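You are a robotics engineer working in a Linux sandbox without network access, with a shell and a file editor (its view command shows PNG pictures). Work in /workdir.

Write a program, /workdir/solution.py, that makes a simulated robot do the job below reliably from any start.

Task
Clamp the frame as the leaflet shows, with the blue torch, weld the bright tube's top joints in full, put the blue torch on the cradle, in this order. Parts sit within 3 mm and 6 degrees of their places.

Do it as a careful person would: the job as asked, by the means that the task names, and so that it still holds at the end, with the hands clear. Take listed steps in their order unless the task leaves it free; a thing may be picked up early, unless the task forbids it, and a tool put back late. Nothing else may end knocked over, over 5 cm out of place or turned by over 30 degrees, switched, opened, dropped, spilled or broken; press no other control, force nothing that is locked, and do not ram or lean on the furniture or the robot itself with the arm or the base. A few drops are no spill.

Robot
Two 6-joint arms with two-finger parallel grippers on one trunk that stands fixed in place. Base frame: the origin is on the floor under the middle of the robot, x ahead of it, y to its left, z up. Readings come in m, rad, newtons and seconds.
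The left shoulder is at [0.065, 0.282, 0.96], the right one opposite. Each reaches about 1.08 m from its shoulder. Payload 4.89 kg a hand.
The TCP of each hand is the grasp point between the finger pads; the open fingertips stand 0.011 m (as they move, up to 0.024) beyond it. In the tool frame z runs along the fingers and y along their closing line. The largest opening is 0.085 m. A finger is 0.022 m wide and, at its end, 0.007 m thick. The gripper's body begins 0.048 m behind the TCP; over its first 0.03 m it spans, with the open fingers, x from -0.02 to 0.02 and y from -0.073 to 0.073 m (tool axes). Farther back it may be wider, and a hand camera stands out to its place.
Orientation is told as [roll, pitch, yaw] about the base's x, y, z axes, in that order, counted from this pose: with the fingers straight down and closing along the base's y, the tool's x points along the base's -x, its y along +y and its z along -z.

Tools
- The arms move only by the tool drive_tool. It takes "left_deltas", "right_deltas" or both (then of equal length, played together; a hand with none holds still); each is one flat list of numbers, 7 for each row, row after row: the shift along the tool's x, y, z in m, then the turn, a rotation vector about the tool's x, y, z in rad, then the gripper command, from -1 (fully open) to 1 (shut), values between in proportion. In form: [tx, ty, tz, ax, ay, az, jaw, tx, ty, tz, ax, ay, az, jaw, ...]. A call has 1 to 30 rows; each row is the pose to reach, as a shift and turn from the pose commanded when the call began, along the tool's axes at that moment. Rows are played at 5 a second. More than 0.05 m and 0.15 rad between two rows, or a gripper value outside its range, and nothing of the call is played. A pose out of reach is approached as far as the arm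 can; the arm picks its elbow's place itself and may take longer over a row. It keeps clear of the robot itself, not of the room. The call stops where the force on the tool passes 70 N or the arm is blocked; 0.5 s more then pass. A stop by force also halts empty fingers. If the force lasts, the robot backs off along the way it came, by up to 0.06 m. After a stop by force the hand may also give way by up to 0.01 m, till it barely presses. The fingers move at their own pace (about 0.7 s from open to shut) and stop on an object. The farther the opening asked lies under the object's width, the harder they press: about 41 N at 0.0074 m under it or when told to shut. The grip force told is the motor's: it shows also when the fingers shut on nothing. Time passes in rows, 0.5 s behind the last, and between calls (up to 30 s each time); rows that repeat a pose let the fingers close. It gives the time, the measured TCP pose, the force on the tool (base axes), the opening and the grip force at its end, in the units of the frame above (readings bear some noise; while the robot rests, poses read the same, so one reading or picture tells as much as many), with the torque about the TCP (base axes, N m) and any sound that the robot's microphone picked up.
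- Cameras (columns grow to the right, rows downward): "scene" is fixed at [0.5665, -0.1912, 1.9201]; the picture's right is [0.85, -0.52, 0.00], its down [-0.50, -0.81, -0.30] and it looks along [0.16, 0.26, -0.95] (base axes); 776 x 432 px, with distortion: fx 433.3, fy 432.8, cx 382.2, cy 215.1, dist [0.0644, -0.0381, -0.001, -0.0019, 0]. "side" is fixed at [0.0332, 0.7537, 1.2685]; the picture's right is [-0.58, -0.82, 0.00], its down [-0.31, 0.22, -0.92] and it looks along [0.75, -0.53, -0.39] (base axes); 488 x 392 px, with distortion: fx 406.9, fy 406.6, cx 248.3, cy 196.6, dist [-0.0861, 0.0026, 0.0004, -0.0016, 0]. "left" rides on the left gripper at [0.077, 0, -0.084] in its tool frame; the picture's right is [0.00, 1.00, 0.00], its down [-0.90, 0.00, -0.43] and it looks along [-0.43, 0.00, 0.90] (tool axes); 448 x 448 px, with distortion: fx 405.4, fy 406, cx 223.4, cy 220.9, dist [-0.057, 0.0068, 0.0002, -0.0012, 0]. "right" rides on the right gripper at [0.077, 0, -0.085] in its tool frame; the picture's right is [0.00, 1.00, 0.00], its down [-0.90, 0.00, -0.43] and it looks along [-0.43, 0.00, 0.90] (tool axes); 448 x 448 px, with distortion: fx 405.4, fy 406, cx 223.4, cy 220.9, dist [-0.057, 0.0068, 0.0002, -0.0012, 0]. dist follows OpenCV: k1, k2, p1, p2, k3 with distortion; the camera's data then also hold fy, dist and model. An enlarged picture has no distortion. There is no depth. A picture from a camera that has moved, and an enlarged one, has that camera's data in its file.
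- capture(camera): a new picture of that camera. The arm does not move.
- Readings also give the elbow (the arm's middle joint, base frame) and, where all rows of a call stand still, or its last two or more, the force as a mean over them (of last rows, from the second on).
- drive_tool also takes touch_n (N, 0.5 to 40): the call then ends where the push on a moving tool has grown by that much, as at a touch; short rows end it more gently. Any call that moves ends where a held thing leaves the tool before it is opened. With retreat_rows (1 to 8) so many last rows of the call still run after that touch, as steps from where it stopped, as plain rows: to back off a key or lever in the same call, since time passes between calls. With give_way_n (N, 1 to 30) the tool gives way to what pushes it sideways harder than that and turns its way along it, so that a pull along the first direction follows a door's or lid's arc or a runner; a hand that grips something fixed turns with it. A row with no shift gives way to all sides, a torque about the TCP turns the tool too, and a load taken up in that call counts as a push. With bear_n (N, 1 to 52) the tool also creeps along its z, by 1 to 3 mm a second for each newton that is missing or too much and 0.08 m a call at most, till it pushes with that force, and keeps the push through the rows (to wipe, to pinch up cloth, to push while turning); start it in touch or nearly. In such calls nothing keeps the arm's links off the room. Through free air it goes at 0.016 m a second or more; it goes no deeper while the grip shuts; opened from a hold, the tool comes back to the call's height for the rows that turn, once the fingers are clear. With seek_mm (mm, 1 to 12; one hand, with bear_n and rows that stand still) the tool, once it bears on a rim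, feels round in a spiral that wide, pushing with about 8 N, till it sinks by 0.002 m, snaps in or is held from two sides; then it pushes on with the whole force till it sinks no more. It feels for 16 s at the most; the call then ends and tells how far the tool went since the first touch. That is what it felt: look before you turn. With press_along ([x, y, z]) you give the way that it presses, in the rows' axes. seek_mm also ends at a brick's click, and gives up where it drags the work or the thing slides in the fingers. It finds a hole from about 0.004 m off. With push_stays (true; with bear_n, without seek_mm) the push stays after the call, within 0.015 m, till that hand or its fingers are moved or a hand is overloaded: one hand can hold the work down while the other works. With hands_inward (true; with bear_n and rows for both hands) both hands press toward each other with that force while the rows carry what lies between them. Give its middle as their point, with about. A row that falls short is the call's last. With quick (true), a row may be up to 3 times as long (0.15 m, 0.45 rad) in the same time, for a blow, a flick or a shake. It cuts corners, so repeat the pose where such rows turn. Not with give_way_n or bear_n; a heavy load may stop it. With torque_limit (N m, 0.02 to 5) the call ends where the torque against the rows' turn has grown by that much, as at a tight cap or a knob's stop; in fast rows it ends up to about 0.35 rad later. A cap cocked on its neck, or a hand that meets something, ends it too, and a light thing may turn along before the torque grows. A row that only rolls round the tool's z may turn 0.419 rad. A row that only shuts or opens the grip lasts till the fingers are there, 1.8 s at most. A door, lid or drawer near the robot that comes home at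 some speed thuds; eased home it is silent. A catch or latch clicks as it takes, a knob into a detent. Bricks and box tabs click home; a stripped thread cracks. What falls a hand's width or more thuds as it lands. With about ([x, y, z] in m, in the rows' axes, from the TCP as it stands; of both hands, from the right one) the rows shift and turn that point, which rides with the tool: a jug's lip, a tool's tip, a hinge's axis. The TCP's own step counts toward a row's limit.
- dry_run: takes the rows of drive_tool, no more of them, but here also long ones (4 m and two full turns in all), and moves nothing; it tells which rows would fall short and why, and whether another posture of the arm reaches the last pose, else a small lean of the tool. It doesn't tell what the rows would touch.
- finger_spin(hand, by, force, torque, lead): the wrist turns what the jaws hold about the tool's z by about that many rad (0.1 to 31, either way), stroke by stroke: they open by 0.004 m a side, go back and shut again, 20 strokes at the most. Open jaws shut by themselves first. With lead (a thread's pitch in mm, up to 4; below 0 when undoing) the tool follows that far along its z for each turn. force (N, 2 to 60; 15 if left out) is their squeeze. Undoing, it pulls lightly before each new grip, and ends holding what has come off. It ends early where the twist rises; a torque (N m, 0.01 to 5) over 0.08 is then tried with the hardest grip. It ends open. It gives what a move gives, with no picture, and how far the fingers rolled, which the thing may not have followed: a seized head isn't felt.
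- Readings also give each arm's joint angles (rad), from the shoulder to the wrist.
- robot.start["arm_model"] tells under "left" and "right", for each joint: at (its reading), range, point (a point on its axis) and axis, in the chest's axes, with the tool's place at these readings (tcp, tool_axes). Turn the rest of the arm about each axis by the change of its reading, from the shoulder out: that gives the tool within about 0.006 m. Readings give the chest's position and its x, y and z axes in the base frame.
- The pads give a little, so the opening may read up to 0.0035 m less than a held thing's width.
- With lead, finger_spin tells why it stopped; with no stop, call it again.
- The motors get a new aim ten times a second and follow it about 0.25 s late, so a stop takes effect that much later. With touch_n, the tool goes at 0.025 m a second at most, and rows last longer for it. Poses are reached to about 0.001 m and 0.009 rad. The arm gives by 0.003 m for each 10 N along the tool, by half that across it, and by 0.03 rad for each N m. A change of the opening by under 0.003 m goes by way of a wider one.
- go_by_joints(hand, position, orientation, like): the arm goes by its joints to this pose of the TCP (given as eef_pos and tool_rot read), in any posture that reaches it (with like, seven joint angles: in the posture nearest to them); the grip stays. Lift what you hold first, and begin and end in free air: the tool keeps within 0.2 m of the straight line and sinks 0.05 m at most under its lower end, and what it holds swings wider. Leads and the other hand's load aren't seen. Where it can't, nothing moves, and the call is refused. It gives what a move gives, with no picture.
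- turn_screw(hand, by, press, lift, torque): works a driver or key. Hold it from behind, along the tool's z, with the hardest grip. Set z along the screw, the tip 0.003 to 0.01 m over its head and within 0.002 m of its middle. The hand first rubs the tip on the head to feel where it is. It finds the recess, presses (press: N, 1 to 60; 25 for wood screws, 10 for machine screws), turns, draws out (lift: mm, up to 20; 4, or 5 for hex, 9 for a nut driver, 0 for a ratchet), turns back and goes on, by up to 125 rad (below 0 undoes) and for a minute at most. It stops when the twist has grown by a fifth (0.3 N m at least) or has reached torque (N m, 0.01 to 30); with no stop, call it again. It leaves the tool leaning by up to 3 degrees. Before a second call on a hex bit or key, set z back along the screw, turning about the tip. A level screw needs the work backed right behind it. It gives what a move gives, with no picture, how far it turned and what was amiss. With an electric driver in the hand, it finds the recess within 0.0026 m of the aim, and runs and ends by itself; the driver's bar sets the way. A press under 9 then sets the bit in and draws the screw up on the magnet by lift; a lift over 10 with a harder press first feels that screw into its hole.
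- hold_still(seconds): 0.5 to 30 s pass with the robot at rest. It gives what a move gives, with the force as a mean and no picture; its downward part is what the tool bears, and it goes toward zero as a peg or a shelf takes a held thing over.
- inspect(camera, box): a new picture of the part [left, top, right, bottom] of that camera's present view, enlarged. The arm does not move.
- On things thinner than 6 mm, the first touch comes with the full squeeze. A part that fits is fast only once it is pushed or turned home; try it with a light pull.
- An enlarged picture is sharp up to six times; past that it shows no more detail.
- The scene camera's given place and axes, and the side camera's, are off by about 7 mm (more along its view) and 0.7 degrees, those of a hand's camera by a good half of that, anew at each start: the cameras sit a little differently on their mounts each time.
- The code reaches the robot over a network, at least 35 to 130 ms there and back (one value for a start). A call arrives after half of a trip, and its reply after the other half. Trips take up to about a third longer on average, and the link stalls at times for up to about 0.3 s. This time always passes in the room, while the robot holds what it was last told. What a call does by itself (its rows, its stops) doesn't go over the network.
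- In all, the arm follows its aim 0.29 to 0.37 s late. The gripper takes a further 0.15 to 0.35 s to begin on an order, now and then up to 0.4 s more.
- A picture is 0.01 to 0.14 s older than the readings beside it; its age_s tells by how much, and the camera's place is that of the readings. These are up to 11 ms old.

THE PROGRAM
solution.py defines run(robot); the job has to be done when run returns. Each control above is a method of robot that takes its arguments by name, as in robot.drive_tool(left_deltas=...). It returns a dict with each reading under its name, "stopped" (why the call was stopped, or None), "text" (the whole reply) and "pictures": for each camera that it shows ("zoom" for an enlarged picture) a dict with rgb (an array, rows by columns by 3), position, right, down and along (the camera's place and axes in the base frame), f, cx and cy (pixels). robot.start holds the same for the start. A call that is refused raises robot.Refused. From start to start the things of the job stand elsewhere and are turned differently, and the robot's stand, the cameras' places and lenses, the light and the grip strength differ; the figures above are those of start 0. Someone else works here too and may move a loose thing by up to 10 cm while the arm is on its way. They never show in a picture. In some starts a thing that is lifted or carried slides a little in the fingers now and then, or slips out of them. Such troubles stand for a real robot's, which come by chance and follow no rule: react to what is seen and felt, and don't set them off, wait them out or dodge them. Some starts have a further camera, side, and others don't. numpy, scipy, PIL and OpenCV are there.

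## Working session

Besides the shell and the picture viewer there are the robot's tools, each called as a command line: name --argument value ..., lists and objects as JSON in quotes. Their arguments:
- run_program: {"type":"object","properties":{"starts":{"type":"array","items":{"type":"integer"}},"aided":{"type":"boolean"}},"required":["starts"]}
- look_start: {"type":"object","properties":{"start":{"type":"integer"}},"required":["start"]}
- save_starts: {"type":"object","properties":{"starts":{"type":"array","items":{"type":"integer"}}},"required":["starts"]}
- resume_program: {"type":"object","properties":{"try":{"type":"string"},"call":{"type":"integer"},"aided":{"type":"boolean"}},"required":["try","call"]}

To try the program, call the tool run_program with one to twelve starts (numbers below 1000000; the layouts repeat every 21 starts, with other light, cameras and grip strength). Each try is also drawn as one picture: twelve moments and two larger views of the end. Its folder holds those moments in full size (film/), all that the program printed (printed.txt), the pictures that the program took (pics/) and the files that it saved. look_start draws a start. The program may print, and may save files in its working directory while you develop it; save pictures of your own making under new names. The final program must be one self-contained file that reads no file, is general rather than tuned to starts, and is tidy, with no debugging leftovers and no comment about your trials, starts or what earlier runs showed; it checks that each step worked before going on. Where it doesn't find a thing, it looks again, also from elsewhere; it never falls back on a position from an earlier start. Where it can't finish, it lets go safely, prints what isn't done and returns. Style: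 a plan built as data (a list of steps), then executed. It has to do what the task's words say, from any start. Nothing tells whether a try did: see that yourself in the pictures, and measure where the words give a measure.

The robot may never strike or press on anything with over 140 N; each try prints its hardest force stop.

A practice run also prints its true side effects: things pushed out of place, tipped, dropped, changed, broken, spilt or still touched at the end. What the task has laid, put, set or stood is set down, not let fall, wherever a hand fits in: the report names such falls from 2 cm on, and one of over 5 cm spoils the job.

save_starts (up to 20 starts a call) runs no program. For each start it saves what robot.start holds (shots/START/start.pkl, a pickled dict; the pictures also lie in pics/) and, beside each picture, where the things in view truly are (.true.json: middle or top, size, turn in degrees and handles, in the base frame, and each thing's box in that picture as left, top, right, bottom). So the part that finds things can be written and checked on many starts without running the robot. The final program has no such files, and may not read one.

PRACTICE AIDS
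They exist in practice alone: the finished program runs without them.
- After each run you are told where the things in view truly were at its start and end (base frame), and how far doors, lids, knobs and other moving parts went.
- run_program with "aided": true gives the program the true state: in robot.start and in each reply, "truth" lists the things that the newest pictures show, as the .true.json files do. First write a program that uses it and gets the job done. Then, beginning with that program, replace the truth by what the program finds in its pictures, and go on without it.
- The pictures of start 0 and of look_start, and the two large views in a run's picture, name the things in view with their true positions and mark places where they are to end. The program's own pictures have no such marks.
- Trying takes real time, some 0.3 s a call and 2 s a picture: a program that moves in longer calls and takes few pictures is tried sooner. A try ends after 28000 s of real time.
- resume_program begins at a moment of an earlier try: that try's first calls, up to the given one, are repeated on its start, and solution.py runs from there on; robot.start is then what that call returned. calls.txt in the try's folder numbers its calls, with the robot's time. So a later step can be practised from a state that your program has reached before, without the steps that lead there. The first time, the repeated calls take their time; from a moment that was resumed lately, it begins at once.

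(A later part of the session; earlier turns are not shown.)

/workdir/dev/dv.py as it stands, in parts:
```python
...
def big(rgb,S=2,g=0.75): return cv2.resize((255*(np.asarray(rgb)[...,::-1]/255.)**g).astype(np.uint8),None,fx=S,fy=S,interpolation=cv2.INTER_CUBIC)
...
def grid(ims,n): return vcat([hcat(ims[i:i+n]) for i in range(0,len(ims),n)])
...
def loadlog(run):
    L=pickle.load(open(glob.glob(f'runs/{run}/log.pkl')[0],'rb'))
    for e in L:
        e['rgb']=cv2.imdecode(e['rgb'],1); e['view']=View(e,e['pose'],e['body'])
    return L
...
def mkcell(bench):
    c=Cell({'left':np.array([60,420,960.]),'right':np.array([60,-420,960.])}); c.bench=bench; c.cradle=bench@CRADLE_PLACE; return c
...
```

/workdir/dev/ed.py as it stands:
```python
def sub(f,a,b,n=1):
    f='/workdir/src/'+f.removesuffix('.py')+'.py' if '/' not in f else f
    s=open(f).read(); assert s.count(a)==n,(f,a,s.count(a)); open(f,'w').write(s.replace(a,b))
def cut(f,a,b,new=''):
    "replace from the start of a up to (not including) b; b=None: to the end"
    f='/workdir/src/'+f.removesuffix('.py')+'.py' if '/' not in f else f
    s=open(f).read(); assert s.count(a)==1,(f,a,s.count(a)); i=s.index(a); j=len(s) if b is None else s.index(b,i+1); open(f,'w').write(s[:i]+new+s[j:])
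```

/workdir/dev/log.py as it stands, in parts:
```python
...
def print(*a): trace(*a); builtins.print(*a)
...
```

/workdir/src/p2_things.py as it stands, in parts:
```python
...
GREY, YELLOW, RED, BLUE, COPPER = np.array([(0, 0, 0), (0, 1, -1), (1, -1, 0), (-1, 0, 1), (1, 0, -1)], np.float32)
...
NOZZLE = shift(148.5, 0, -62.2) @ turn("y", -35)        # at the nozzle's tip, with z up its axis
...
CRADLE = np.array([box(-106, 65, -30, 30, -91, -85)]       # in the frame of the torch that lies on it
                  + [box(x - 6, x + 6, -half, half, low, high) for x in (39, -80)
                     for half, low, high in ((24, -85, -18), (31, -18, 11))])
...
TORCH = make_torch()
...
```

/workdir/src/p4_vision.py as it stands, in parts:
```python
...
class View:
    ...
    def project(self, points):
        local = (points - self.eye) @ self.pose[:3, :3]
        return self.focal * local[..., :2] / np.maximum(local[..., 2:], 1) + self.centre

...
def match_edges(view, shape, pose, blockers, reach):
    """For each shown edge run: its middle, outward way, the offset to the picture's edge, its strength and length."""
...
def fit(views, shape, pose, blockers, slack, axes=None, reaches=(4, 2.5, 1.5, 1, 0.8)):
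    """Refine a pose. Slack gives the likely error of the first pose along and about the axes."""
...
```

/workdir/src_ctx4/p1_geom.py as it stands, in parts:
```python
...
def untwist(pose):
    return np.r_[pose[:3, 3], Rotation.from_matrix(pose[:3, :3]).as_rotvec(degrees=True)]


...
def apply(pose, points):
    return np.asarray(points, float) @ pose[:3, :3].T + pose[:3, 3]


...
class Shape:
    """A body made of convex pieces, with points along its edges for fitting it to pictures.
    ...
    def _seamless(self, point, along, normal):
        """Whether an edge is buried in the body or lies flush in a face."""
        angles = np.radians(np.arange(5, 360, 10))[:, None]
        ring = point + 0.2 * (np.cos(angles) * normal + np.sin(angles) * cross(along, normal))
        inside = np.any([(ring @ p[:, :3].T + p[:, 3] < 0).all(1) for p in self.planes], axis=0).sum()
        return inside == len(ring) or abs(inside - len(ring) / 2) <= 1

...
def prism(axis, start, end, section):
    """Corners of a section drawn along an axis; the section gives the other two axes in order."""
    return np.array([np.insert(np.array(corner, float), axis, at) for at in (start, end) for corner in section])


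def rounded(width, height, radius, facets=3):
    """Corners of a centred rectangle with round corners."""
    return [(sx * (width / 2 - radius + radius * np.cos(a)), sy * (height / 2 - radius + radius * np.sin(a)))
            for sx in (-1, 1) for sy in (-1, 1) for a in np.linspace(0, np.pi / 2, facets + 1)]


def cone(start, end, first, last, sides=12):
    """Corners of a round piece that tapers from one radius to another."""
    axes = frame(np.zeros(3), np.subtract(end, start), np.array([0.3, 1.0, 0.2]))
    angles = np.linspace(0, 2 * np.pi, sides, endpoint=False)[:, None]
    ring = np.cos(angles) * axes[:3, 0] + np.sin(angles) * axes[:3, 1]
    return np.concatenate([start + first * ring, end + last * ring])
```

```bash
cd /workdir && cp -r src src_ctx6 && cat dev/dv.py && cat dev/t_tt.py && cat dev/t_show.py && ls dev && grep -n "load\|nozzle\|examine torch\|cradle" runs/022_start5/trace.txt | tail -50
```

```text
"dev helpers: load modules, draw overlays"
import glob,json,time,sys,pickle
trace=lambda *a: print(*[round(x,2) if isinstance(x,float) else x for x in a])
for f in sorted(glob.glob('src/p[0-9]*_*.py')): exec(compile(open(f).read(),f,'exec'))
np.set_printoptions(precision=1,suppress=True,linewidth=200)
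CUBE=np.array(list(itertools.product((-1,1),repeat=3)),float)
CE=[(i,j) for i in range(8) for j in range(i) if np.abs(CUBE[i]-CUBE[j]).sum()==2]
def pj(pose,f,c,P):
    q=apply(inv(pose),P); return f*q[...,:2]/q[...,2:]+c,q[...,2]
def draw_boxes(im,pose,f,c,boxes,col=(0,255,0),S=2):
    for b in boxes:
        uv,z=pj(pose,f,c,apply(b,CUBE))
        if z.min()<10: continue
        uv=(uv+.5)*S-.5
        for i,j in CE: cv2.line(im,tuple((uv[i]*16).astype(int).tolist()),tuple((uv[j]*16).astype(int).tolist()),col,1,cv2.LINE_AA,4)
def big(rgb,S=2,g=0.75): return cv2.resize((255*(np.asarray(rgb)[...,::-1]/255.)**g).astype(np.uint8),None,fx=S,fy=S,interpolation=cv2.INTER_CUBIC)
def hcat(ims):
    h=max(i.shape[0] for i in ims); return np.hstack([np.pad(i,((0,h-i.shape[0]),(0,4),(0,0))) for i in ims])
def vcat(ims):
    w=max(i.shape[1] for i in ims); return np.vstack([np.pad(i,((0,4),(0,w-i.shape[1]),(0,0))) for i in ims])
def grid(ims,n): return vcat([hcat(ims[i:i+n]) for i in range(0,len(ims),n)])
HE9={'left':np.array([-0.8,-2.3,-2.3,*np.degrees([0.0033,-0.0013,-0.002])]),'right':np.array([-3.8,-0.3,5.2,*np.degrees([0.006,-0.0050,0.0005])])}
def picpose(c): return frame(np.array(c['position'])*1000,c['along'],c['right'])
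def loadpic(path):
    c=json.load(open(path[:-4]+'.json')); c['rgb']=cv2.imread(path)[...,::-1].copy(); return c
CAMERA_MOUNT = shift(77, 0, -84.3) @ turn("z", 90) @ turn("x", -25.5)
def loadlog(run):
    L=pickle.load(open(glob.glob(f'runs/{run}/log.pkl')[0],'rb'))
    for e in L:
        e['rgb']=cv2.imdecode(e['rgb'],1); e['view']=View(e,e['pose'],e['body'])
    return L
def true_pose(t):
    T = shift(*np.array(t["centre"]) * 1000)
    if t["name"] == "yellow nest": return T @ turn("z", t["yaw"] - 90) @ shift(-2.95, 0, -4.5), NEST
    return T @ shift(z=0.5) @ turn("z", t["yaw"]), BEAM if t["name"] == "dark beam" else TUBE
def truths(L):
    seen={}
    for e in L:
        for t in e["truth"] or []:
            if t["name"] in ("yellow nest", "dark beam", "bright tube"): seen[tuple(t["centre"])] = t
    return sorted(seen.values(),key=lambda t:t['centre'][1])
def draw_shape(im,view,shape,pose,S=2,col=(0,255,0),blockers=()):
    n,o,t=edge_runs(view,shape,pose,blockers)
    for p in ((view.project(apply(pose,shape.runs[n][:,::2].reshape(-1,3)))+.5)*S-.5): cv2.circle(im,tuple((p*16).astype(int).tolist()),10,col,-1,cv2.LINE_AA,4)
CRADLE_PLACE = shift(80, -370, 59) @ turn("z", 90)
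def mkcell(bench):
    c=Cell({'left':np.array([60,420,960.]),'right':np.array([60,-420,960.])}); c.bench=bench; c.cradle=bench@CRADLE_PLACE; return c
def mkjob(bench):
    j=Surveyor.__new__(Surveyor); j.cell=mkcell(bench); j.loads=dict.fromkeys(HANDS); return j
KINDS={k.name:k for k in STOCK}
class FakeArms(Arms):
    def __init__(s,tools,openings):
        s.aims=dict(tools); s.asked=dict(openings); s.readings={}; s.tracks=[]
    def tool(s,h): return s.aims[h]
    def opening(s,h): return s.asked[h]
    def force(s,h): return np.zeros(3)
    def drive(s,tracks,**o):
        for h,t in tracks.items():
            for k,(a,b) in enumerate(zip([s.aims[h],*t],t)):
                d,an=apart(a,b)
                if d>49 or an>8.4: print('LONG ROW',h,k,len(t),round(d),round(an,1))
            s.aims[h]=t[-1]; s.tracks.append((h,t))
        return False
def job_at(run,n,base=None):
    L=loadlog(run); e=L[n]; S=pickle.load(open(f'runs/{base or run}/states.pkl','rb')); S=S[max(S)]
    j=JOBC.__new__(JOBC); j.cell=c=mkcell(e['bench']); c.leaflet=S['leaflet']; c.levers=e['levers']; c.shoulders=S['shoulders']
    c.loose=[Part(KINDS[k],p,d) for k,p,d in e['loose']]; c.fitted=[Part(KINDS[k],p,d) for k,p,d in e['fitted']]
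    j.loads={h:l and Part(KINDS[l[0]],l[1]) for h,l in e['loads'].items()}; j.arms=FakeArms(e['tools'],e['openings'])
    j.cameras=Cameras.__new__(Cameras); j.cameras.mounts=S['mounts']; return j,L
JOBC=[c for c in list(globals().values()) if isinstance(c,type) and issubclass(c,Mover)][-1]
exec(open('dev/dv.py').read())
np.set_printoptions(precision=2)
for run in sys.argv[1:]:
    L=loadlog(run); print('#',run)
    S=pickle.load(open(f'runs/{run}/states.pkl','rb')); S=S[max(S)]
    print(S.keys()); print('cradle',untwist(S['cradle']) if 'cradle' in S else None,'bench',untwist(L[-1]['bench']))
    for n,e in enumerate(L):
        t=[t for t in e['truth'] or [] if 'torch' in t['name']]
        ld=[(h,l) for h,l in e['loads'].items() if l and l[0]=='torch']
        if t and (ld or n<1):
            t=t[0]
            if ld:
                h,l=ld[0]; T=e['tools'][h]@l[1]; q=inv(l[1])
                print(n,e['camera'],'tool',e['tools'][h][:3,3],'tool yaw',round(np.degrees(np.arctan2(*e['tools'][h][[1,0],1]))%180,2),'roll',round(np.degrees(e['tools'][h][2,1]),2),'| inhand y',l[1][1,3].round(2),np.degrees(l[1][1,[0,2]]),'| belief',T[:3,3],Rotation.from_matrix(T[:3,:3]).as_euler('xyz',degrees=True),'| true',{k:v for k,v in t.items() if k not in('name','box','size')})
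            else: print(n,t)
"usage: t_show.py run n,n,n [cols] [scale]"
exec(open('dev/dv.py').read())
L=loadlog(sys.argv[1]); ims=[]; S=float(sys.argv[4]) if len(sys.argv)>4 else 1
for n in eval('['+sys.argv[2]+']'):
    e=L[n]; im=big(e['rgb'],S,.75)
    for h,l in e['loads'].items():
        if l and len(sys.argv)<6: draw_shape(im,e['view'],KINDS[l[0]].shape,e['tools'][h]@l[1],S)
    cv2.putText(im,f"{n%len(L)} {e['camera']} t={e['t']}",(4,16),0,.5,(0,255,255),1); ims.append(im)
cv2.imwrite('m1.png',grid(ims,int(sys.argv[3]) if len(sys.argv)>3 else 4))
a1.py
a2.py
a3.py
a4.py
a5.py
a6.py
barcases.pkl
c1.py
c2.py
dry_rows.pkl
dv.py
e1.py
e2.py
e3.py
e4.py
e5.py
e6.py
e7.py
e8.py
e9.py
ed.py
lib0.py
log.py
main.py
meas.py
mkresume.py
obs9.pkl
resume.py
t1.py
t_bar.py
t_bar2.py
t_bead.py
t_cal.py
t_ch.py
t_dbg.py
t_dry.py
t_dry2.py
t_ex.py
t_lf.py
t_lv.py
t_nz.py
t_ov.py
t_par.py
t_plan.py
t_prof.py
t_show.py
t_sv.py
t_tm.py
t_topt.py
t_tres.py
t_tt.py
t_wp.py
t_x.py
5:cradle scene 0.67 [  78.53 -374.29   59.      0.      0.     92.73] [  80.77 -370.19   59.02   -0.03    0.1    90.16]
13:cradle scene 0.67 [  78.22 -374.28   59.      0.      0.     92.51] [  79.98 -370.12   59.03   -0.04    0.1    89.95]
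30:  load 2 0.76 864 [-0.63  0.37 -0.06 -0.25 -0.18  0.  ] [0.06 0.05 0.08 0.25 0.23 0.16]
51:  load 2 0.76 886 [-2.27 -0.12  5.43  0.75  0.43  0.18] [0.06 0.05 0.08 0.25 0.22 0.15]
74:  load 2 0.77 754 [-0.   -0.11 -0.77 -0.11 -0.11  0.15] [0.1  0.06 0.07 0.22 0.23 0.21]
93:  load 2 0.82 822 [ 0.12  0.2  -0.06 -0.47  0.11 -0.16] [0.09 0.05 0.08 0.22 0.17 0.16]
109:  load 2 0.77 638 [-1.09 -0.03 -0.1  -0.16  0.2  -0.05] [0.1  0.1  0.12 0.62 0.1  0.15]
126:  load 2 0.78 650 [-0.23 -0.17 -0.84 -0.26 -0.16 -0.16] [0.11 0.11 0.13 0.66 0.12 0.1 ]
138:  load 2 0.8 612 [ 0.3  -0.27  0.01 -0.18  0.23  0.09] [0.14 0.07 0.13 0.47 0.15 0.11]
173:   examine torch 0.79 904 [ 0.43 -0.28 -0.42 -1.24 -0.04  0.48] [  80.25 -369.7    58.6 ]
179:  load 2 0.67 605 [-2.47 -0.62  0.38  0.08  2.02  0.83] [0.1  0.32 0.14 0.22 0.08 0.37]
181:  nozzle 2 0.64 [-0.02  0.83 -0.15  0.27  0.11  0.14]
196:  load 2 0.62 500 [-0.36 -0.08  0.06 -0.13  0.24 -0.13] [0.11 0.33 0.2  0.26 0.1  0.39]
198:  nozzle 2 0.61 [-0.01  0.4  -0.08  0.14  0.19  0.05]
209:== 14 lay the torch on its cradle   call 322 view 117 t 761 real 1362
213:  load 2 0.39 466 [ 0.01 -0.24 -0.98 -0.59 -0.05  0.36] [0.12 0.26 0.18 0.3  0.1  0.27]
215:  load 2 0.45 441 [ 0.05 -0.46 -0.58 -0.49 -0.15  0.53] [0.12 0.25 0.19 0.31 0.11 0.26]
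216:lay the torch on its cradle: the torch is not seen in the fingers
217:  load 2 0.58 468 [ 1.26 -0.5  -2.28 -0.68 -0.67  0.59] [0.12 0.25 0.17 0.29 0.12 0.28]
221:  load 2 0.45 439 [ 0.73 -0.08  0.82  0.01 -1.71  0.19] [0.14 0.22 0.2  0.17 0.1  0.27]
222:  load 2 0.55 471 [ 0.91 -0.14  0.49 -0.12 -1.91  0.35] [0.12 0.23 0.15 0.17 0.09 0.28]
225:  load 2 0.46 468 [-0.47 -0.17  1.17  0.01 -0.23  0.05] [0.14 0.22 0.19 0.17 0.1  0.27]
226:  load 2 0.41 454 [-0.45 -0.28  1.29  0.01 -0.22  0.07] [0.15 0.22 0.21 0.17 0.1  0.27]
227:lay the torch on its cradle: the torch is not seen in the fingers
230:  load 2 0.55 478 [-0.09  0.1   0.5  -0.12 -0.53 -0.27] [0.13 0.24 0.15 0.18 0.1  0.29]
233:  load 2 0.56 469 [ 0.78 -0.25 -0.95 -0.1  -0.76  0.16] [0.13 0.25 0.15 0.18 0.1  0.3 ]
237:  load 2 0.51 482 [ 0.17  0.07  0.19  0.12 -0.61  0.03] [0.13 0.22 0.16 0.17 0.1  0.28]
240:lay the torch on its cradle: the torch cannot be put in its place as it is held
243:  load 2 0.51 463 [ 0.56  0.1   0.23  0.1  -1.24  0.01] [0.14 0.24 0.17 0.17 0.1  0.29]
247:  load 2 0.53 443 [-2.14 -0.61  3.14 -0.14 -0.74  0.22] [0.13 0.23 0.18 0.19 0.11 0.27]
250:  load 2 0.61 404 [ 1.65  0.42 -3.51  0.32 -1.22  0.1 ] [0.15 0.22 0.19 0.16 0.1  0.29]
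253:lay the torch on its cradle: the torch cannot be put in its place as it is held
256:  load 2 0.52 461 [ 1.59 -0.39 -0.34 -0.01 -1.67 -0.06] [0.15 0.26 0.16 0.17 0.11 0.32]
260:  load 2 0.51 473 [ 0.75  0.25  0.43 -0.12 -1.81  0.15] [0.14 0.24 0.16 0.16 0.1  0.31]
261:lay the torch on its cradle: the torch cannot be put in its place as it is held
263:lay the torch on its cradle: the cradle is out of reach as the torch is held
```

```bash
cd /workdir && cat dev/t_topt.py | head -60; cat dev/t_tres.py | head -50; for s in 1 2 3 5 6; do echo "== $s"; grep -n "examine torch\|^  torch on\|nozzle\|^== 1[1-4]" runs/022_start$s/trace.txt | cut -c1-160 | head -20; done
```

```text
exec(open('dev/dv.py').read())
L=loadlog('019_start0'); c=mkcell(L[3]['bench']); bl=c.cradle@CRADLE
T=[p for k,p,d in L[10]['loose'] if k=='torch'][0]
sets=[((3,4),T),((8,9),T),((29+1,29+2),T@shift(1,-1,0)),((0,),T)]
sets+=[(ns,L[ns[0]]['tools']['right']@L[m]['loads']['right'][1]) for ns,m in (((12,13,14,15),17),((20,21,22,23),25))]
print([(n,e['camera']) for n,e in enumerate(L)][26:])
sets[2]=((len(L)-2,len(L)-1),sets[2][1])
def shape(p):
    handle=np.concatenate([prism(0,x,x,rounded(s,s,s/p['k'],4)) for x,s in ((p['x0'],p['s0']),(p['x1'],p['s']),(p['x2'],p['s']),(p['x3'],p['s3']))])
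    trigger=np.concatenate([prism(2,z,z,np.add(rounded(p['tl']-d,p['tw']-d,3),(30,0))) for z,d in ((p['tz0'],0),(p['tz']-p['tb'],0),(p['tz'],2*p['tb']))])
    nozzle=apply(NOZZLE,np.concatenate([cone((0,0,0),(0,0,p['nl']),p['r0'],p['r1'],16),cone((0,0,p['nl']),(0,0,p['nh']),p['r1'],p['r1'],16)]))
    bend=[(54,0,0),(92,0,0),(111,0,-10),apply(NOZZLE,(0,0,42))]
    return Shape([handle,trigger,nozzle,*[cone(a,b,6,6) for a,b in zip(bend,bend[1:])],cone((-137,0,0),(-94,0,0),7,p['tail'])],[BLUE,RED,COPPER],120)
def score(p):
    s=shape(p); return np.array([fit([L[n]['view'] for n in ns],s,T,bl,(1,1,1,1,1,1),reaches=(2,1.2,0.8)).support for ns,T in sets])
p=dict(k=3.1,x0=-93.3,s0=26,x1=-86,s=32.3,x2=45,x3=54.4,s3=22,tl=28.6,tw=15.4,tz0=18,tz=25.5,tb=1,nl=14,r0=5.1,r1=8.1,nh=42.5,tail=11)
steps=dict(k=.3,x0=.6,s0=2,x1=2,s=.4,x2=2,x3=.5,s3=2,tl=.5,tw=.4,tz0=1,tz=.5,tb=.7,nl=1.5,r0=.3,r1=.2,nh=.7,tail=2)
best=score(p); print(best); t=time.time()
for it in range(2):
  for k,d in steps.items():
    for sg in (1,-1):
        imp=False
        while time.time()-t<500:
            q=dict(p); q[k]+=sg*d; s=score(q)
            if s.sum()>best.sum()+.005: p,best,imp=q,s,True
            else: break
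        if imp: break
  print({k:round(v,1) for k,v in p.items()},best.round(2),time.time()-t)
exec(open('dev/dv.py').read())
L=loadlog('019_start0'); rows=[]
def add(ns,T,e0):
    c=mkcell(e0['bench']); bl=c.cradle@CRADLE
    views=[L[n]['view'] for n in ns]
    f=fit(views,TORCH.shape,T,bl,(1,1,1,1,1,1)); print(ns,round(f.support,2))
    for v in views:
        m,o,off,st,ln,ti=match_edges(v,TORCH.shape,f.pose,bl,2.0)
        rows.append(np.c_[apply(inv(f.pose),m),o@f.pose[:3,:3],off,st,ln,ti])
T=[p for k,p,d in L[10]['loose'] if k=='torch'][0]
add((3,4),T,L[3]); add((8,9),T,L[3])
for ns,m in (((12,13,14,15),17),((20,21,22,23),25)):
    add(ns,L[ns[0]]['tools']['right']@L[m]['loads']['right'][1],L[3])
R=np.concatenate(rows); np.set_printoptions(precision=2)
for lo,hi in ((-99,-93),(-93,-86),(-86,-84),(-84,-50),(-50,0),(0,14),(14,44),(44,46),(46,54),(54,60),(110,130),(130,140),(140,160)):
  for name,sel in (('side',np.abs(R[:,3])<.5),('end',np.abs(R[:,3])>=.5)):
    for top in (0,1):
      k=(R[:,0]>lo)&(R[:,0]<=hi)&sel&((R[:,2]>17.5)==top)
      if k.sum(): print(lo,hi,name,'trig' if top else '',k.sum(),'len',R[k,8].sum().round(),'off',np.percentile(R[k,6],(20,50,80)),'str',R[k,7].mean().round(2),'tinted',R[k,9].mean().round(2))
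== 1
204:== 11 take the torch   call 306 view 109 t 723 real 1221
208:   examine torch 0.76 919 [-0.05 -0.76 -0.4  -1.24  0.06  0.48] [  80.41 -369.97   58.62]
214:== 12 weld the left joint   call 320 view 115 t 754 real 1276
219:  nozzle 2 0.69 [-0.59  0.38 -0.12  0.23  0.2  -0.16]
235:  nozzle 2 0.61 [-0.5   0.38 -0.04  0.22  0.31 -0.16]
249:  nozzle 2 0.67 [ 0.02  0.93  0.55  0.41  0.03 -0.  ]
266:  nozzle 2 0.71 [ 0.24  0.54  0.29  0.24 -0.01  0.04]
277:== 13 weld the right joint   call 416 view 147 t 1012 real 1901
280:  nozzle 2 0.69 [ 0.36  0.9   0.5   0.37 -0.16  0.08]
292:== 14 lay the torch on its cradle   call 440 view 155 t 1081 real 2060
== 2
== 3
221:== 11 take the torch   call 299 view 102 t 725 real 1201
225:   examine torch 0.79 873 [ 0.3  -1.02 -0.14 -1.46  0.01  0.5 ] [  80.91 -369.71   58.88]
231:== 12 weld the left joint   call 313 view 108 t 758 real 1258
235:  nozzle 2 0.63 [-0.05  1.12 -0.15  0.77  0.22 -0.46]
247:== 13 weld the right joint   call 336 view 116 t 823 real 1413
250:  nozzle 2 0.6 [ 0.58  0.5  -0.18  0.26 -0.04 -0.1 ]
265:== 14 lay the torch on its cradle   call 360 view 124 t 889 real 1572
281:   examine torch 0.78 891 [-0.29 -0.46 -0.48 -0.05  0.35 -0.13] [  80.9  -369.58   59.45]
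282:  torch on cradle [ 0.13 -0.01  0.57  0.23  0.09 -0.1 ]
== 5
169:== 11 take the torch   call 261 view 95 t 605 real 1006
173:   examine torch 0.79 904 [ 0.43 -0.28 -0.42 -1.24 -0.04  0.48] [  80.25 -369.7    58.6 ]
176:== 12 weld the left joint   call 275 view 101 t 636 real 1064
181:  nozzle 2 0.64 [-0.02  0.83 -0.15  0.27  0.11  0.14]
193:== 13 weld the right joint   call 298 view 109 t 698 real 1215
198:  nozzle 2 0.61 [-0.01  0.4  -0.08  0.14  0.19  0.05]
209:== 14 lay the torch on its cradle   call 322 view 117 t 761 real 1362
== 6
236:== 11 take the torch   call 374 view 137 t 862 real 1484
239:   examine torch 0.78 919 [-0.59 -0.09 -0.35 -1.36  0.07  0.05] [  79.99 -369.49   58.65]
242:== 12 weld the left joint   call 388 view 143 t 892 real 1538
245:  nozzle 2 0.63 [-0.33  0.52 -0.32  0.27  0.21 -0.17]
254:== 13 weld the right joint   call 411 view 151 t 955 real 1689
258:  nozzle 2 0.58 [-0.15  0.3  -0.03  0.14  0.19 -0.06]
265:== 14 lay the torch on its cradle   call 436 view 159 t 1022 real 1841
```

```bash
cd /workdir && python3 - <<'E'
exec(open('dev/ed.py').read())
sub('p1_geom','return inside == len(ring) or abs(inside - len(ring) / 2) <= 1','return inside in (len(ring), len(ring) / 2)')
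E
cat > dev/t_tq.py <<'E'
"torch fits on logged views, current shape"
exec(open('dev/dv.py').read())
np.set_printoptions(precision=2)
for run in ('022_start1','022_start3','022_start5','022_start6'):
    L=loadlog(run); print('#',run)
    for n,e in enumerate(L):
        if e['tag'] in('take the torch',) or 'weld' in e['tag'] or 'cradle' in e['tag']:
            ld=[(h,l) for h,l in e['loads'].items() if l]
            p=e['points']
            print(n,e['tag'][:9],e['camera'],'held' if ld else '', None if p is None else (len(p),np.ptp(p,axis=0).round()), end=' | ')
            if n%3==0: print()
    print()
E
timeout 300 python3 -u dev/t_tq.py | cut -c1-260 | head -90
```

```text
# 022_start1
109 take the  scene  (4, array([515., 410.,   0.])) | 110 take the  scene  (4, array([515., 410.,   0.])) | 111 take the  scene  (4, array([515., 410.,   0.])) | 
112 take the  right  (8, array([ 29., 286.,  88.])) | 113 take the  right  (8, array([ 29., 286.,  88.])) | 114 take the  right  (8, array([ 32., 286.,  89.])) | 
115 weld the  right held None | 116 weld the  right held (8, array([101., 292., 208.])) | 117 weld the  left held (8, array([101., 292., 208.])) | 
118 weld the  left held (8, array([21., 26., 44.])) | 119 weld the  left held (8, array([21., 26., 44.])) | 120 weld the  right held None | 
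121 weld the  right held None | 122 weld the  left held (4, array([28., 10.,  0.])) | 123 weld the  right held None | 
124 weld the  right held (8, array([104., 292., 208.])) | 125 weld the  left held (8, array([104., 292., 208.])) | 126 weld the  left held (8, array([21., 25., 44.])) | 
127 weld the  left held (8, array([21., 25., 44.])) | 128 weld the  right held None | 129 weld the  right held None | 
130 weld the  left held (4, array([28., 10.,  0.])) | 131 weld the  right held None | 132 weld the  right held (8, array([104., 292., 208.])) | 
133 weld the  left held (8, array([104., 292., 208.])) | 134 weld the  left held (8, array([21., 26., 44.])) | 135 weld the  left held (8, array([21., 26., 44.])) | 
136 weld the  right held None | 137 weld the  right held None | 138 weld the  left held (4, array([28., 10.,  0.])) | 
139 weld the  right held None | 140 weld the  right held (8, array([102., 292., 207.])) | 141 weld the  left held (8, array([102., 292., 207.])) | 
142 weld the  left held (8, array([21., 25., 44.])) | 143 weld the  left held (8, array([21., 25., 44.])) | 144 weld the  right held None | 
145 weld the  right held None | 146 weld the  left held (4, array([28., 10.,  0.])) | 147 weld the  right held None | 
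148 weld the  right held (8, array([101., 282., 236.])) | 149 weld the  left held (8, array([101., 282., 236.])) | 150 weld the  left held (8, array([20., 20., 42.])) | 
151 weld the  left held (8, array([20., 20., 42.])) | 152 weld the  right held None | 153 weld the  right held None | 
154 weld the  left held (4, array([28., 10.,  0.])) | 155 lay the t right held (8, array([ 33., 286.,  89.])) | 156 lay the t left held (8, array([ 33., 286.,  89.])) | 
157 lay the t right held (8, array([ 32., 287.,  91.])) | 158 lay the t left held (8, array([ 32., 287.,  91.])) | 159 lay the t right held (8, array([ 32., 286.,  88.])) | 
160 lay the t left held (8, array([ 32., 286.,  88.])) | 161 lay the t right held (8, array([ 33., 286.,  89.])) | 162 lay the t left held (8, array([ 33., 286.,  89.])) | 

# 022_start3
102 take the  scene  (4, array([516., 411.,   0.])) | 
103 take the  scene  (4, array([516., 411.,   0.])) | 104 take the  scene  (4, array([516., 411.,   0.])) | 105 take the  right  (8, array([ 29., 286.,  88.])) | 
106 take the  right  (8, array([ 29., 286.,  88.])) | 107 take the  right  (8, array([ 32., 286.,  89.])) | 108 weld the  right held None | 
109 weld the  right held (8, array([102., 292., 206.])) | 110 weld the  left held (8, array([102., 292., 206.])) | 111 weld the  left held (8, array([21., 25., 44.])) | 
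112 weld the  left held (8, array([21., 25., 44.])) | 113 weld the  right held None | 114 weld the  right held None | 
115 weld the  left held (4, array([28., 10.,  0.])) | 116 weld the  right held None | 117 weld the  right held (8, array([100., 282., 236.])) | 
118 weld the  left held (8, array([100., 282., 236.])) | 119 weld the  left held (8, array([20., 20., 42.])) | 120 weld the  left held (8, array([20., 20., 42.])) | 
121 weld the  right held None | 122 weld the  right held None | 123 weld the  left held (4, array([28., 10.,  0.])) | 
124 lay the t right held (8, array([ 32., 286.,  88.])) | 125 lay the t left held (8, array([ 32., 286.,  88.])) | 126 lay the t right held (8, array([ 33., 286.,  90.])) | 
127 lay the t left held (8, array([ 33., 286.,  90.])) | 128 lay the t scene  (4, array([516., 411.,   0.])) | 129 lay the t scene  (4, array([516., 411.,   0.])) | 
130 lay the t scene  (4, array([516., 411.,   0.])) | 131 lay the t right  (8, array([ 32., 286.,  89.])) | 132 lay the t right  (8, array([ 32., 286.,  89.])) | 

# 022_start5
95 take the  scene  (4, array([515., 410.,   0.])) | 96 take the  scene  (4, array([515., 410.,   0.])) | 
97 take the  scene  (4, array([515., 410.,   0.])) | 98 take the  right  (8, array([ 29., 286.,  88.])) | 99 take the  right  (8, array([ 29., 286.,  88.])) | 
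100 take the  right  (8, array([ 32., 286.,  88.])) | 101 weld the  right held None | 102 weld the  right held (8, array([101., 292., 208.])) | 
103 weld the  left held (8, array([101., 292., 208.])) | 104 weld the  left held (8, array([21., 27., 44.])) | 105 weld the  left held (8, array([21., 27., 44.])) | 
106 weld the  right held None | 107 weld the  right held None | 108 weld the  left held (4, array([28., 10.,  0.])) | 
109 weld the  right held None | 110 weld the  right held (8, array([100., 282., 236.])) | 111 weld the  left held (8, array([100., 282., 236.])) | 
112 weld the  left held (8, array([20., 20., 42.])) | 113 weld the  left held (8, array([20., 20., 42.])) | 114 weld the  right held None | 
115 weld the  right held None | 116 weld the  left held (4, array([28., 10.,  0.])) | 117 lay the t right held (8, array([ 32., 286.,  89.])) | 
118 lay the t left held (8, array([ 32., 286.,  89.])) | 119 lay the t right held (8, array([ 32., 286.,  89.])) | 120 lay the t left held (8, array([ 32., 286.,  89.])) | 
121 lay the t right held (8, array([ 32., 286.,  89.])) | 122 lay the t left held (8, array([ 32., 286.,  89.])) | 123 lay the t right held (8, array([ 33., 286.,  88.])) | 
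124 lay the t left held (8, array([ 33., 286.,  88.])) | 125 lay the t right held (8, array([ 33., 286.,  88.])) | 126 lay the t left held (8, array([ 33., 286.,  88.])) | 
127 lay the t right held (8, array([ 32., 286.,  89.])) | 128 lay the t left held (8, array([ 32., 286.,  89.])) | 129 lay the t right held (8, array([ 32., 286.,  89.])) | 
130 lay the t left held (8, array([ 32., 286.,  89.])) | 131 lay the t right held (8, array([ 33., 286.,  88.])) | 132 lay the t left held (8, array([ 33., 286.,  88.])) | 
133 lay the t right held (8, array([ 32., 286.,  89.])) | 134 lay the t left held (8, array([ 32., 286.,  89.])) | 135 lay the t right held (8, array([ 32., 286.,  89.])) | 
136 lay the t left held (8, array([ 32., 286.,  89.])) | 137 lay the t right held (8, array([ 31., 286.,  89.])) | 138 lay the t left held (8, array([ 31., 286.,  89.])) | 
139 lay the t right held (8, array([ 32., 286.,  88.])) | 140 lay the t left held (8, array([ 32., 286.,  88.])) | 141 lay the t right held (8, array([ 33., 287.,  90.])) | 
142 lay the t left held (8, array([ 33., 287.,  90.])) | 143 lay the t right held (8, array([ 33., 286.,  89.])) | 144 lay the t left held (8, array([ 33., 286.,  89.])) | 
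145 lay the t right held (8, array([ 30., 286.,  90.])) | 146 lay the t left held (8, array([ 30., 286.,  90.])) | 
# 022_start6
137 take the  scene  (4, array([515., 410.,   0.])) | 138 take the  scene  (4, array([515., 410.,   0.])) | 
139 take the  scene  (4, array([515., 410.,   0.])) | 140 take the  right  (8, array([ 30., 286.,  88.])) | 141 take the  right  (8, array([ 30., 286.,  88.])) | 
142 take the  right  (8, array([ 33., 286.,  88.])) | 143 weld the  right held None | 144 weld the  right held (8, array([170., 270., 209.])) | 
145 weld the  left held (8, array([170., 270., 209.])) | 146 weld the  left held (8, array([24., 27., 44.])) | 147 weld the  left held (8, array([24., 27., 44.])) | 
148 weld the  right held None | 149 weld the  right held None | 150 weld the  left held (4, array([28., 10.,  0.])) | 
151 weld the  right held None | 152 weld the  right held (8, array([165., 261., 235.])) | 153 weld the  left held (8, array([165., 261., 235.])) | 
154 weld the  left held (8, array([22., 22., 42.])) | 155 weld the  left held (8, array([22., 22., 42.])) | 156 weld the  right held None | 
157 weld the  right held None | 158 weld the  left held (4, array([28., 10.,  0.])) | 159 lay the t right held (8, array([ 34., 286.,  88.])) | 
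160 lay the t left held (8, array([ 34., 286.,  88.])) | 161 lay the t right held (8, array([ 33., 286.,  88.])) | 162 lay the t left held (8, array([ 33., 286.,  88.])) | 
163 lay the t right held (8, array([ 31., 286.,  88.])) | 164 lay the t left held (8, array([ 31., 286.,  88.])) | 165 lay the t right held (8, array([ 32., 286.,  88.])) | 
166 lay the t left held (8, array([ 32., 286.,  88.])) | 167 lay the t right held (8, array([ 33., 286.,  89.])) | 168 lay the t left held (8, array([ 33., 286.,  89.])) | 
169 lay the t right held (8, array([ 33., 286.,  89.])) | 170 lay the t left held (8, array([ 33., 286.,  89.])) | 171 lay the t right held (8, array([ 34., 287.,  89.])) | 
172 lay the t left held (8, array([ 34., 287.,  89.])) | 173 lay the t right held (8, array([ 32., 286.,  89.])) | 174 lay the t left held (8, array([ 32., 286.,  89.])) | 
175 lay the t right held (8, array([ 34., 287.,  89.])) | 176 lay the t left held (8, array([ 34., 287.,  89.])) | 177 lay the t right held (8, array([ 34., 287.,  89.])) | 
178 lay the t left held (8, array([ 34., 287.,  89.])) | 179 lay the t right held (8, array([ 33., 286.,  89.])) | 180 lay the t left held (8, array([ 33., 286.,  89.])) | 
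181 lay the t right held (8, array([ 35., 286.,  89.])) | 182 lay the t left held (8, array([ 35., 286.,  89.])) | 183 lay the t right held (8, array([ 35., 286.,  89.])) | 
184 lay the t left held (8, array([ 35., 286.,  89.])) | 185 lay the t right held (8, array([ 33., 286.,  89.])) | 186 lay the t left held (8, array([ 33., 286.,  89.])) | 
187 lay the t right held (8, array([ 33., 286.,  89.])) | 188 lay the t left held (8, array([ 33., 286.,  89.])) | 189 lay the t right held (8, array([ 33., 286.,  89.])) | 
190 lay the t left held (8, array([ 33., 286.,  89.])) | 191 lay the t right held (8, array([ 32., 286.,  89.])) | 192 lay the t left held (8, array([ 32., 286.,  89.])) | 
193 lay the t right held (8, array([ 31., 286.,  89.])) | 194 lay the t left held (8, array([ 31., 286.,  89.])) | 
```

```bash
cd /workdir && cat > dev/t_topt2.py <<'E'
exec(open('dev/dv.py').read())
np.set_printoptions(precision=2)
sets=[]
for run,ex,w1,w2,hg in (('022_start1',112,116,148,155),('022_start3',105,109,117,124),('022_start5',98,102,110,117),('022_start6',140,144,152,159)):
    L=loadlog(run); c=mkcell(L[ex]['bench']); bl=c.cradle@CRADLE
    V=lambda ns:[L[n]['view'] for n in ns]
    H=lambda n,m:L[n]['tools']['right']@L[m]['loads']['right'][1]
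    sets+=[('ex',V((ex,ex+1)),c.cradle,bl),('w1',V(range(w1,w1+4)),H(w1,w1+4),bl),('w2',V(range(w2,w2+4)),H(w2,w2+4),bl),('hg',V((hg,hg+1)),H(hg,hg),bl)]
    del L
def shape(p):
    handle=np.concatenate([prism(0,x,x,rounded(s,s+p['dz'],s/p['k'],4)) for x,s in ((p['x0'],p['s0']),(p['x1'],p['s']),(p['x2'],p['s']),(p['x3'],p['s3']))])
    trigger=np.concatenate([prism(2,z,z,np.add(rounded(p['tl']-d,p['tw']-d,3),(30,0))) for z,d in ((p['tz0'],0),(p['tz']-p['tb'],0),(p['tz'],2*p['tb']))])
    nozzle=apply(NOZZLE,np.concatenate([cone((0,0,0),(0,0,p['nl']),p['r0'],p['r1'],16),cone((0,0,p['nl']),(0,0,p['nh']),p['r1'],p['r1'],16)]))
    bend=[(54,0,0),(92,0,0),(111,0,-10),apply(NOZZLE,(0,0,42))]
    return Shape([handle,trigger,nozzle,*[cone(a,b,6,6) for a,b in zip(bend,bend[1:])],cone((-137,0,0),(-94,0,0),7,p['tail'])],[BLUE,RED,COPPER],120)
def fits(p):
    s=shape(p); return [fit(v,s,T,bl,(2,2,2,1,1,1),reaches=(3,2,1.2,0.8)) for _,v,T,bl in sets]
def score(p): return np.array([f.support for f in fits(p)])
p=dict(k=3.1,s=32.3,dz=0,x0=-93.9,s0=24,x1=-88,x2=45,x3=54.4,s3=22,tl=29.1,tw=15.6,tz0=19.5,tz=26.3,tb=1,nl=16,r0=5.3,r1=8,nh=43,tail=11)
def report(p):
    for (n,v,T,bl),f in zip(sets,fits(p)): print(n,round(f.support,2),round(f.length),untwist(inv(T)@f.pose))
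t=time.time(); report(p); print(time.time()-t)
steps=dict(k=.4,s=.5,dz=.5,s0=2,x1=2,x2=2,s3=2,x0=.5,x3=.5,tz=.5)
best=score(p); t=time.time()
for it in range(2):
  for k,d in steps.items():
    for sg in (1,-1):
        imp=False
        while time.time()-t<450:
            q=dict(p); q[k]+=sg*d; s=score(q)
            if s.sum()>best.sum()+.02: p,best,imp=q,s,True
            else: break
        if imp: break
  print({k:round(v,1) for k,v in p.items()},best.round(2),time.time()-t)
report(p)
E
timeout 570 python3 -u dev/t_topt2.py
```

```text
ex 0.76 922 [ 0.02 -0.45 -0.42 -1.25  0.12  0.41]
w1 0.79 982 [-0.21  0.49  1.22  0.2  -0.2  -0.08]
w2 0.8 913 [ 0.18 -0.24 -0.26 -0.22  0.17 -0.17]
hg 0.7 667 [ 0.19  0.    0.1   0.13  0.83 -0.78]
ex 0.79 884 [ 0.29 -0.91 -0.12 -1.26  0.07  0.43]
w1 0.73 913 [-0.41 -0.13 -0.43 -0.15 -0.26  0.01]
w2 0.7 914 [-1.08 -0.67  0.64 -0.12  0.03 -0.03]
hg 0.69 637 [ 1.23 -0.84  0.2   0.49  0.36 -0.3 ]
ex 0.8 915 [ 0.3  -0.3  -0.43 -1.26  0.03  0.47]
w1 0.66 1024 [-0.21 -0.4  -0.2  -0.25 -0.07  0.14]
w2 0.63 896 [-0.43 -0.59 -0.43 -0.53 -0.26  0.25]
hg 0.41 839 [-0.8  -0.48  1.47 -0.67 -0.37 -0.1 ]
ex 0.78 923 [ 0.51  0.07 -0.31 -1.21  0.03  0.4 ]
w1 0.78 1003 [-0.35 -0.1   0.07  0.23 -0.07 -0.14]
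w2 0.71 1007 [-0.14 -0.04 -0.19 -0.22 -0.18  0.04]
hg 0.22 845 [ 0.37  0.02  0.76 -0.82 -1.88 -0.31]
2.679633617401123
{'k': 3.1, 's': 32.3, 'dz': 0, 'x0': -93.9, 's0': 24, 'x1': -88, 'x2': 45, 'x3': 54.9, 's3': 22, 'tl': 29.1, 'tw': 15.6, 'tz0': 19.5, 'tz': 26.3, 'tb': 1, 'nl': 16, 'r0': 5.3, 'r1': 8, 'nh': 43, 'tail': 11} [0.77 0.8  0.8  0.7  0.79 0.74 0.71 0.69 0.8  0.66 0.64 0.41 0.78 0.78 0.74 0.22] 53.96440315246582
{'k': 3.1, 's': 32.3, 'dz': 0, 'x0': -93.9, 's0': 24, 'x1': -88, 'x2': 45, 'x3': 54.9, 's3': 22, 'tl': 29.1, 'tw': 15.6, 'tz0': 19.5, 'tz': 26.3, 'tb': 1, 'nl': 16, 'r0': 5.3, 'r1': 8, 'nh': 43, 'tail': 11} [0.77 0.8  0.8  0.7  0.79 0.74 0.71 0.69 0.8  0.66 0.64 0.41 0.78 0.78 0.74 0.22] 108.60259199142456
ex 0.77 931 [-0.11 -0.48 -0.44 -1.27  0.07  0.44]
w1 0.8 987 [-0.33  0.45  1.2   0.15 -0.23 -0.03]
w2 0.8 915 [ 0.06 -0.28 -0.3  -0.24  0.13 -0.12]
hg 0.7 669 [-0.07 -0.03  0.12  0.09  0.76 -0.75]
ex 0.79 885 [ 0.18 -0.97 -0.18 -1.28  0.02  0.46]
w1 0.74 918 [-0.54 -0.14 -0.45 -0.15 -0.31  0.02]
w2 0.71 915 [-1.19 -0.67  0.65 -0.11 -0.   -0.02]
hg 0.69 638 [ 1.08 -0.82  0.2   0.48  0.32 -0.31]
ex 0.8 919 [ 0.17 -0.35 -0.48 -1.3  -0.03  0.51]
w1 0.66 1025 [-0.27 -0.41 -0.21 -0.25 -0.09  0.16]
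w2 0.64 897 [-0.51 -0.61 -0.44 -0.56 -0.28  0.28]
hg 0.41 840 [-1.05 -0.51  1.4  -0.83 -0.42 -0.16]
ex 0.78 924 [ 0.4   0.05 -0.32 -1.23 -0.01  0.41]
w1 0.78 1004 [-0.43 -0.13  0.04  0.21 -0.1  -0.11]
w2 0.74 1009 [-0.19 -0.05 -0.19 -0.23 -0.19  0.06]
hg 0.22 846 [ 0.41  0.01  0.76 -0.84 -1.95 -0.31]
```

```bash
cd /workdir && cat > dev/t_x.py <<'E'
exec(open('dev/dv.py').read())
np.set_printoptions(precision=2)
ims=[]
for run,hg in (('022_start5',117),('022_start6',159)):
    L=loadlog(run); c=mkcell(L[hg]['bench']); bl=c.cradle@CRADLE
    T=L[hg]['tools']['right']@L[hg]['loads']['right'][1]
    views=[L[n]['view'] for n in (hg,hg+1)]
    f=fit(views,TORCH.shape,T,bl,(4,.5,4,.7,6,.7),L[hg]['tools']['right']); print(f.support,untwist(inv(T)@f.pose))
    for n in (hg,hg+1):
        v=L[n]['view']; im=big(L[n]['rgb'],2)
        m,o,off,st,ln,ti=match_edges(v,TORCH.shape,f.pose,bl,2.0)
        g=fit([v],TORCH.shape,f.pose,bl,(4,4,4,3,6,3)); print(n,g.support,untwist(inv(f.pose)@g.pose))
        for p,q,s,of in zip(v.project(m),v.project(m+o*off[:,None]),st,off):
            p=(p+.5)*2-.5;q=(q+.5)*2-.5
            cv2.circle(im,tuple(p.round().astype(int).tolist()),2,(0,255,0) if s>.7 and abs(of)<.6 else (0,255,255) if s>.7 else (0,0,255),-1)
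            cv2.line(im,tuple(p.round().astype(int).tolist()),tuple(q.round().astype(int).tolist()),(255,255,255),1)
        ims.append(im)
cv2.imwrite('m1.png',grid(ims,2))
E
timeout 300 python3 -u dev/t_x.py
```

```text
0.4071992356153719 [-0.79 -0.41  1.47 -0.4  -0.41 -0.09]
117 0.7776020366143829 [ 0.55 -0.09  0.21  0.17  1.59  0.34]
118 0.47089924337113287 [-0.18  1.81 -0.06 -5.88  0.16  0.66]
0.47200396018164037 [-0.12  0.15  1.36 -0.11 -4.87 -0.16]
159 0.7980813775721425 [-0.14 -0.04  0.97 -0.3   1.19 -0.1 ]
160 0.574777373127595 [ 1.19  1.79 -0.28  9.15 -0.65  0.02]
```

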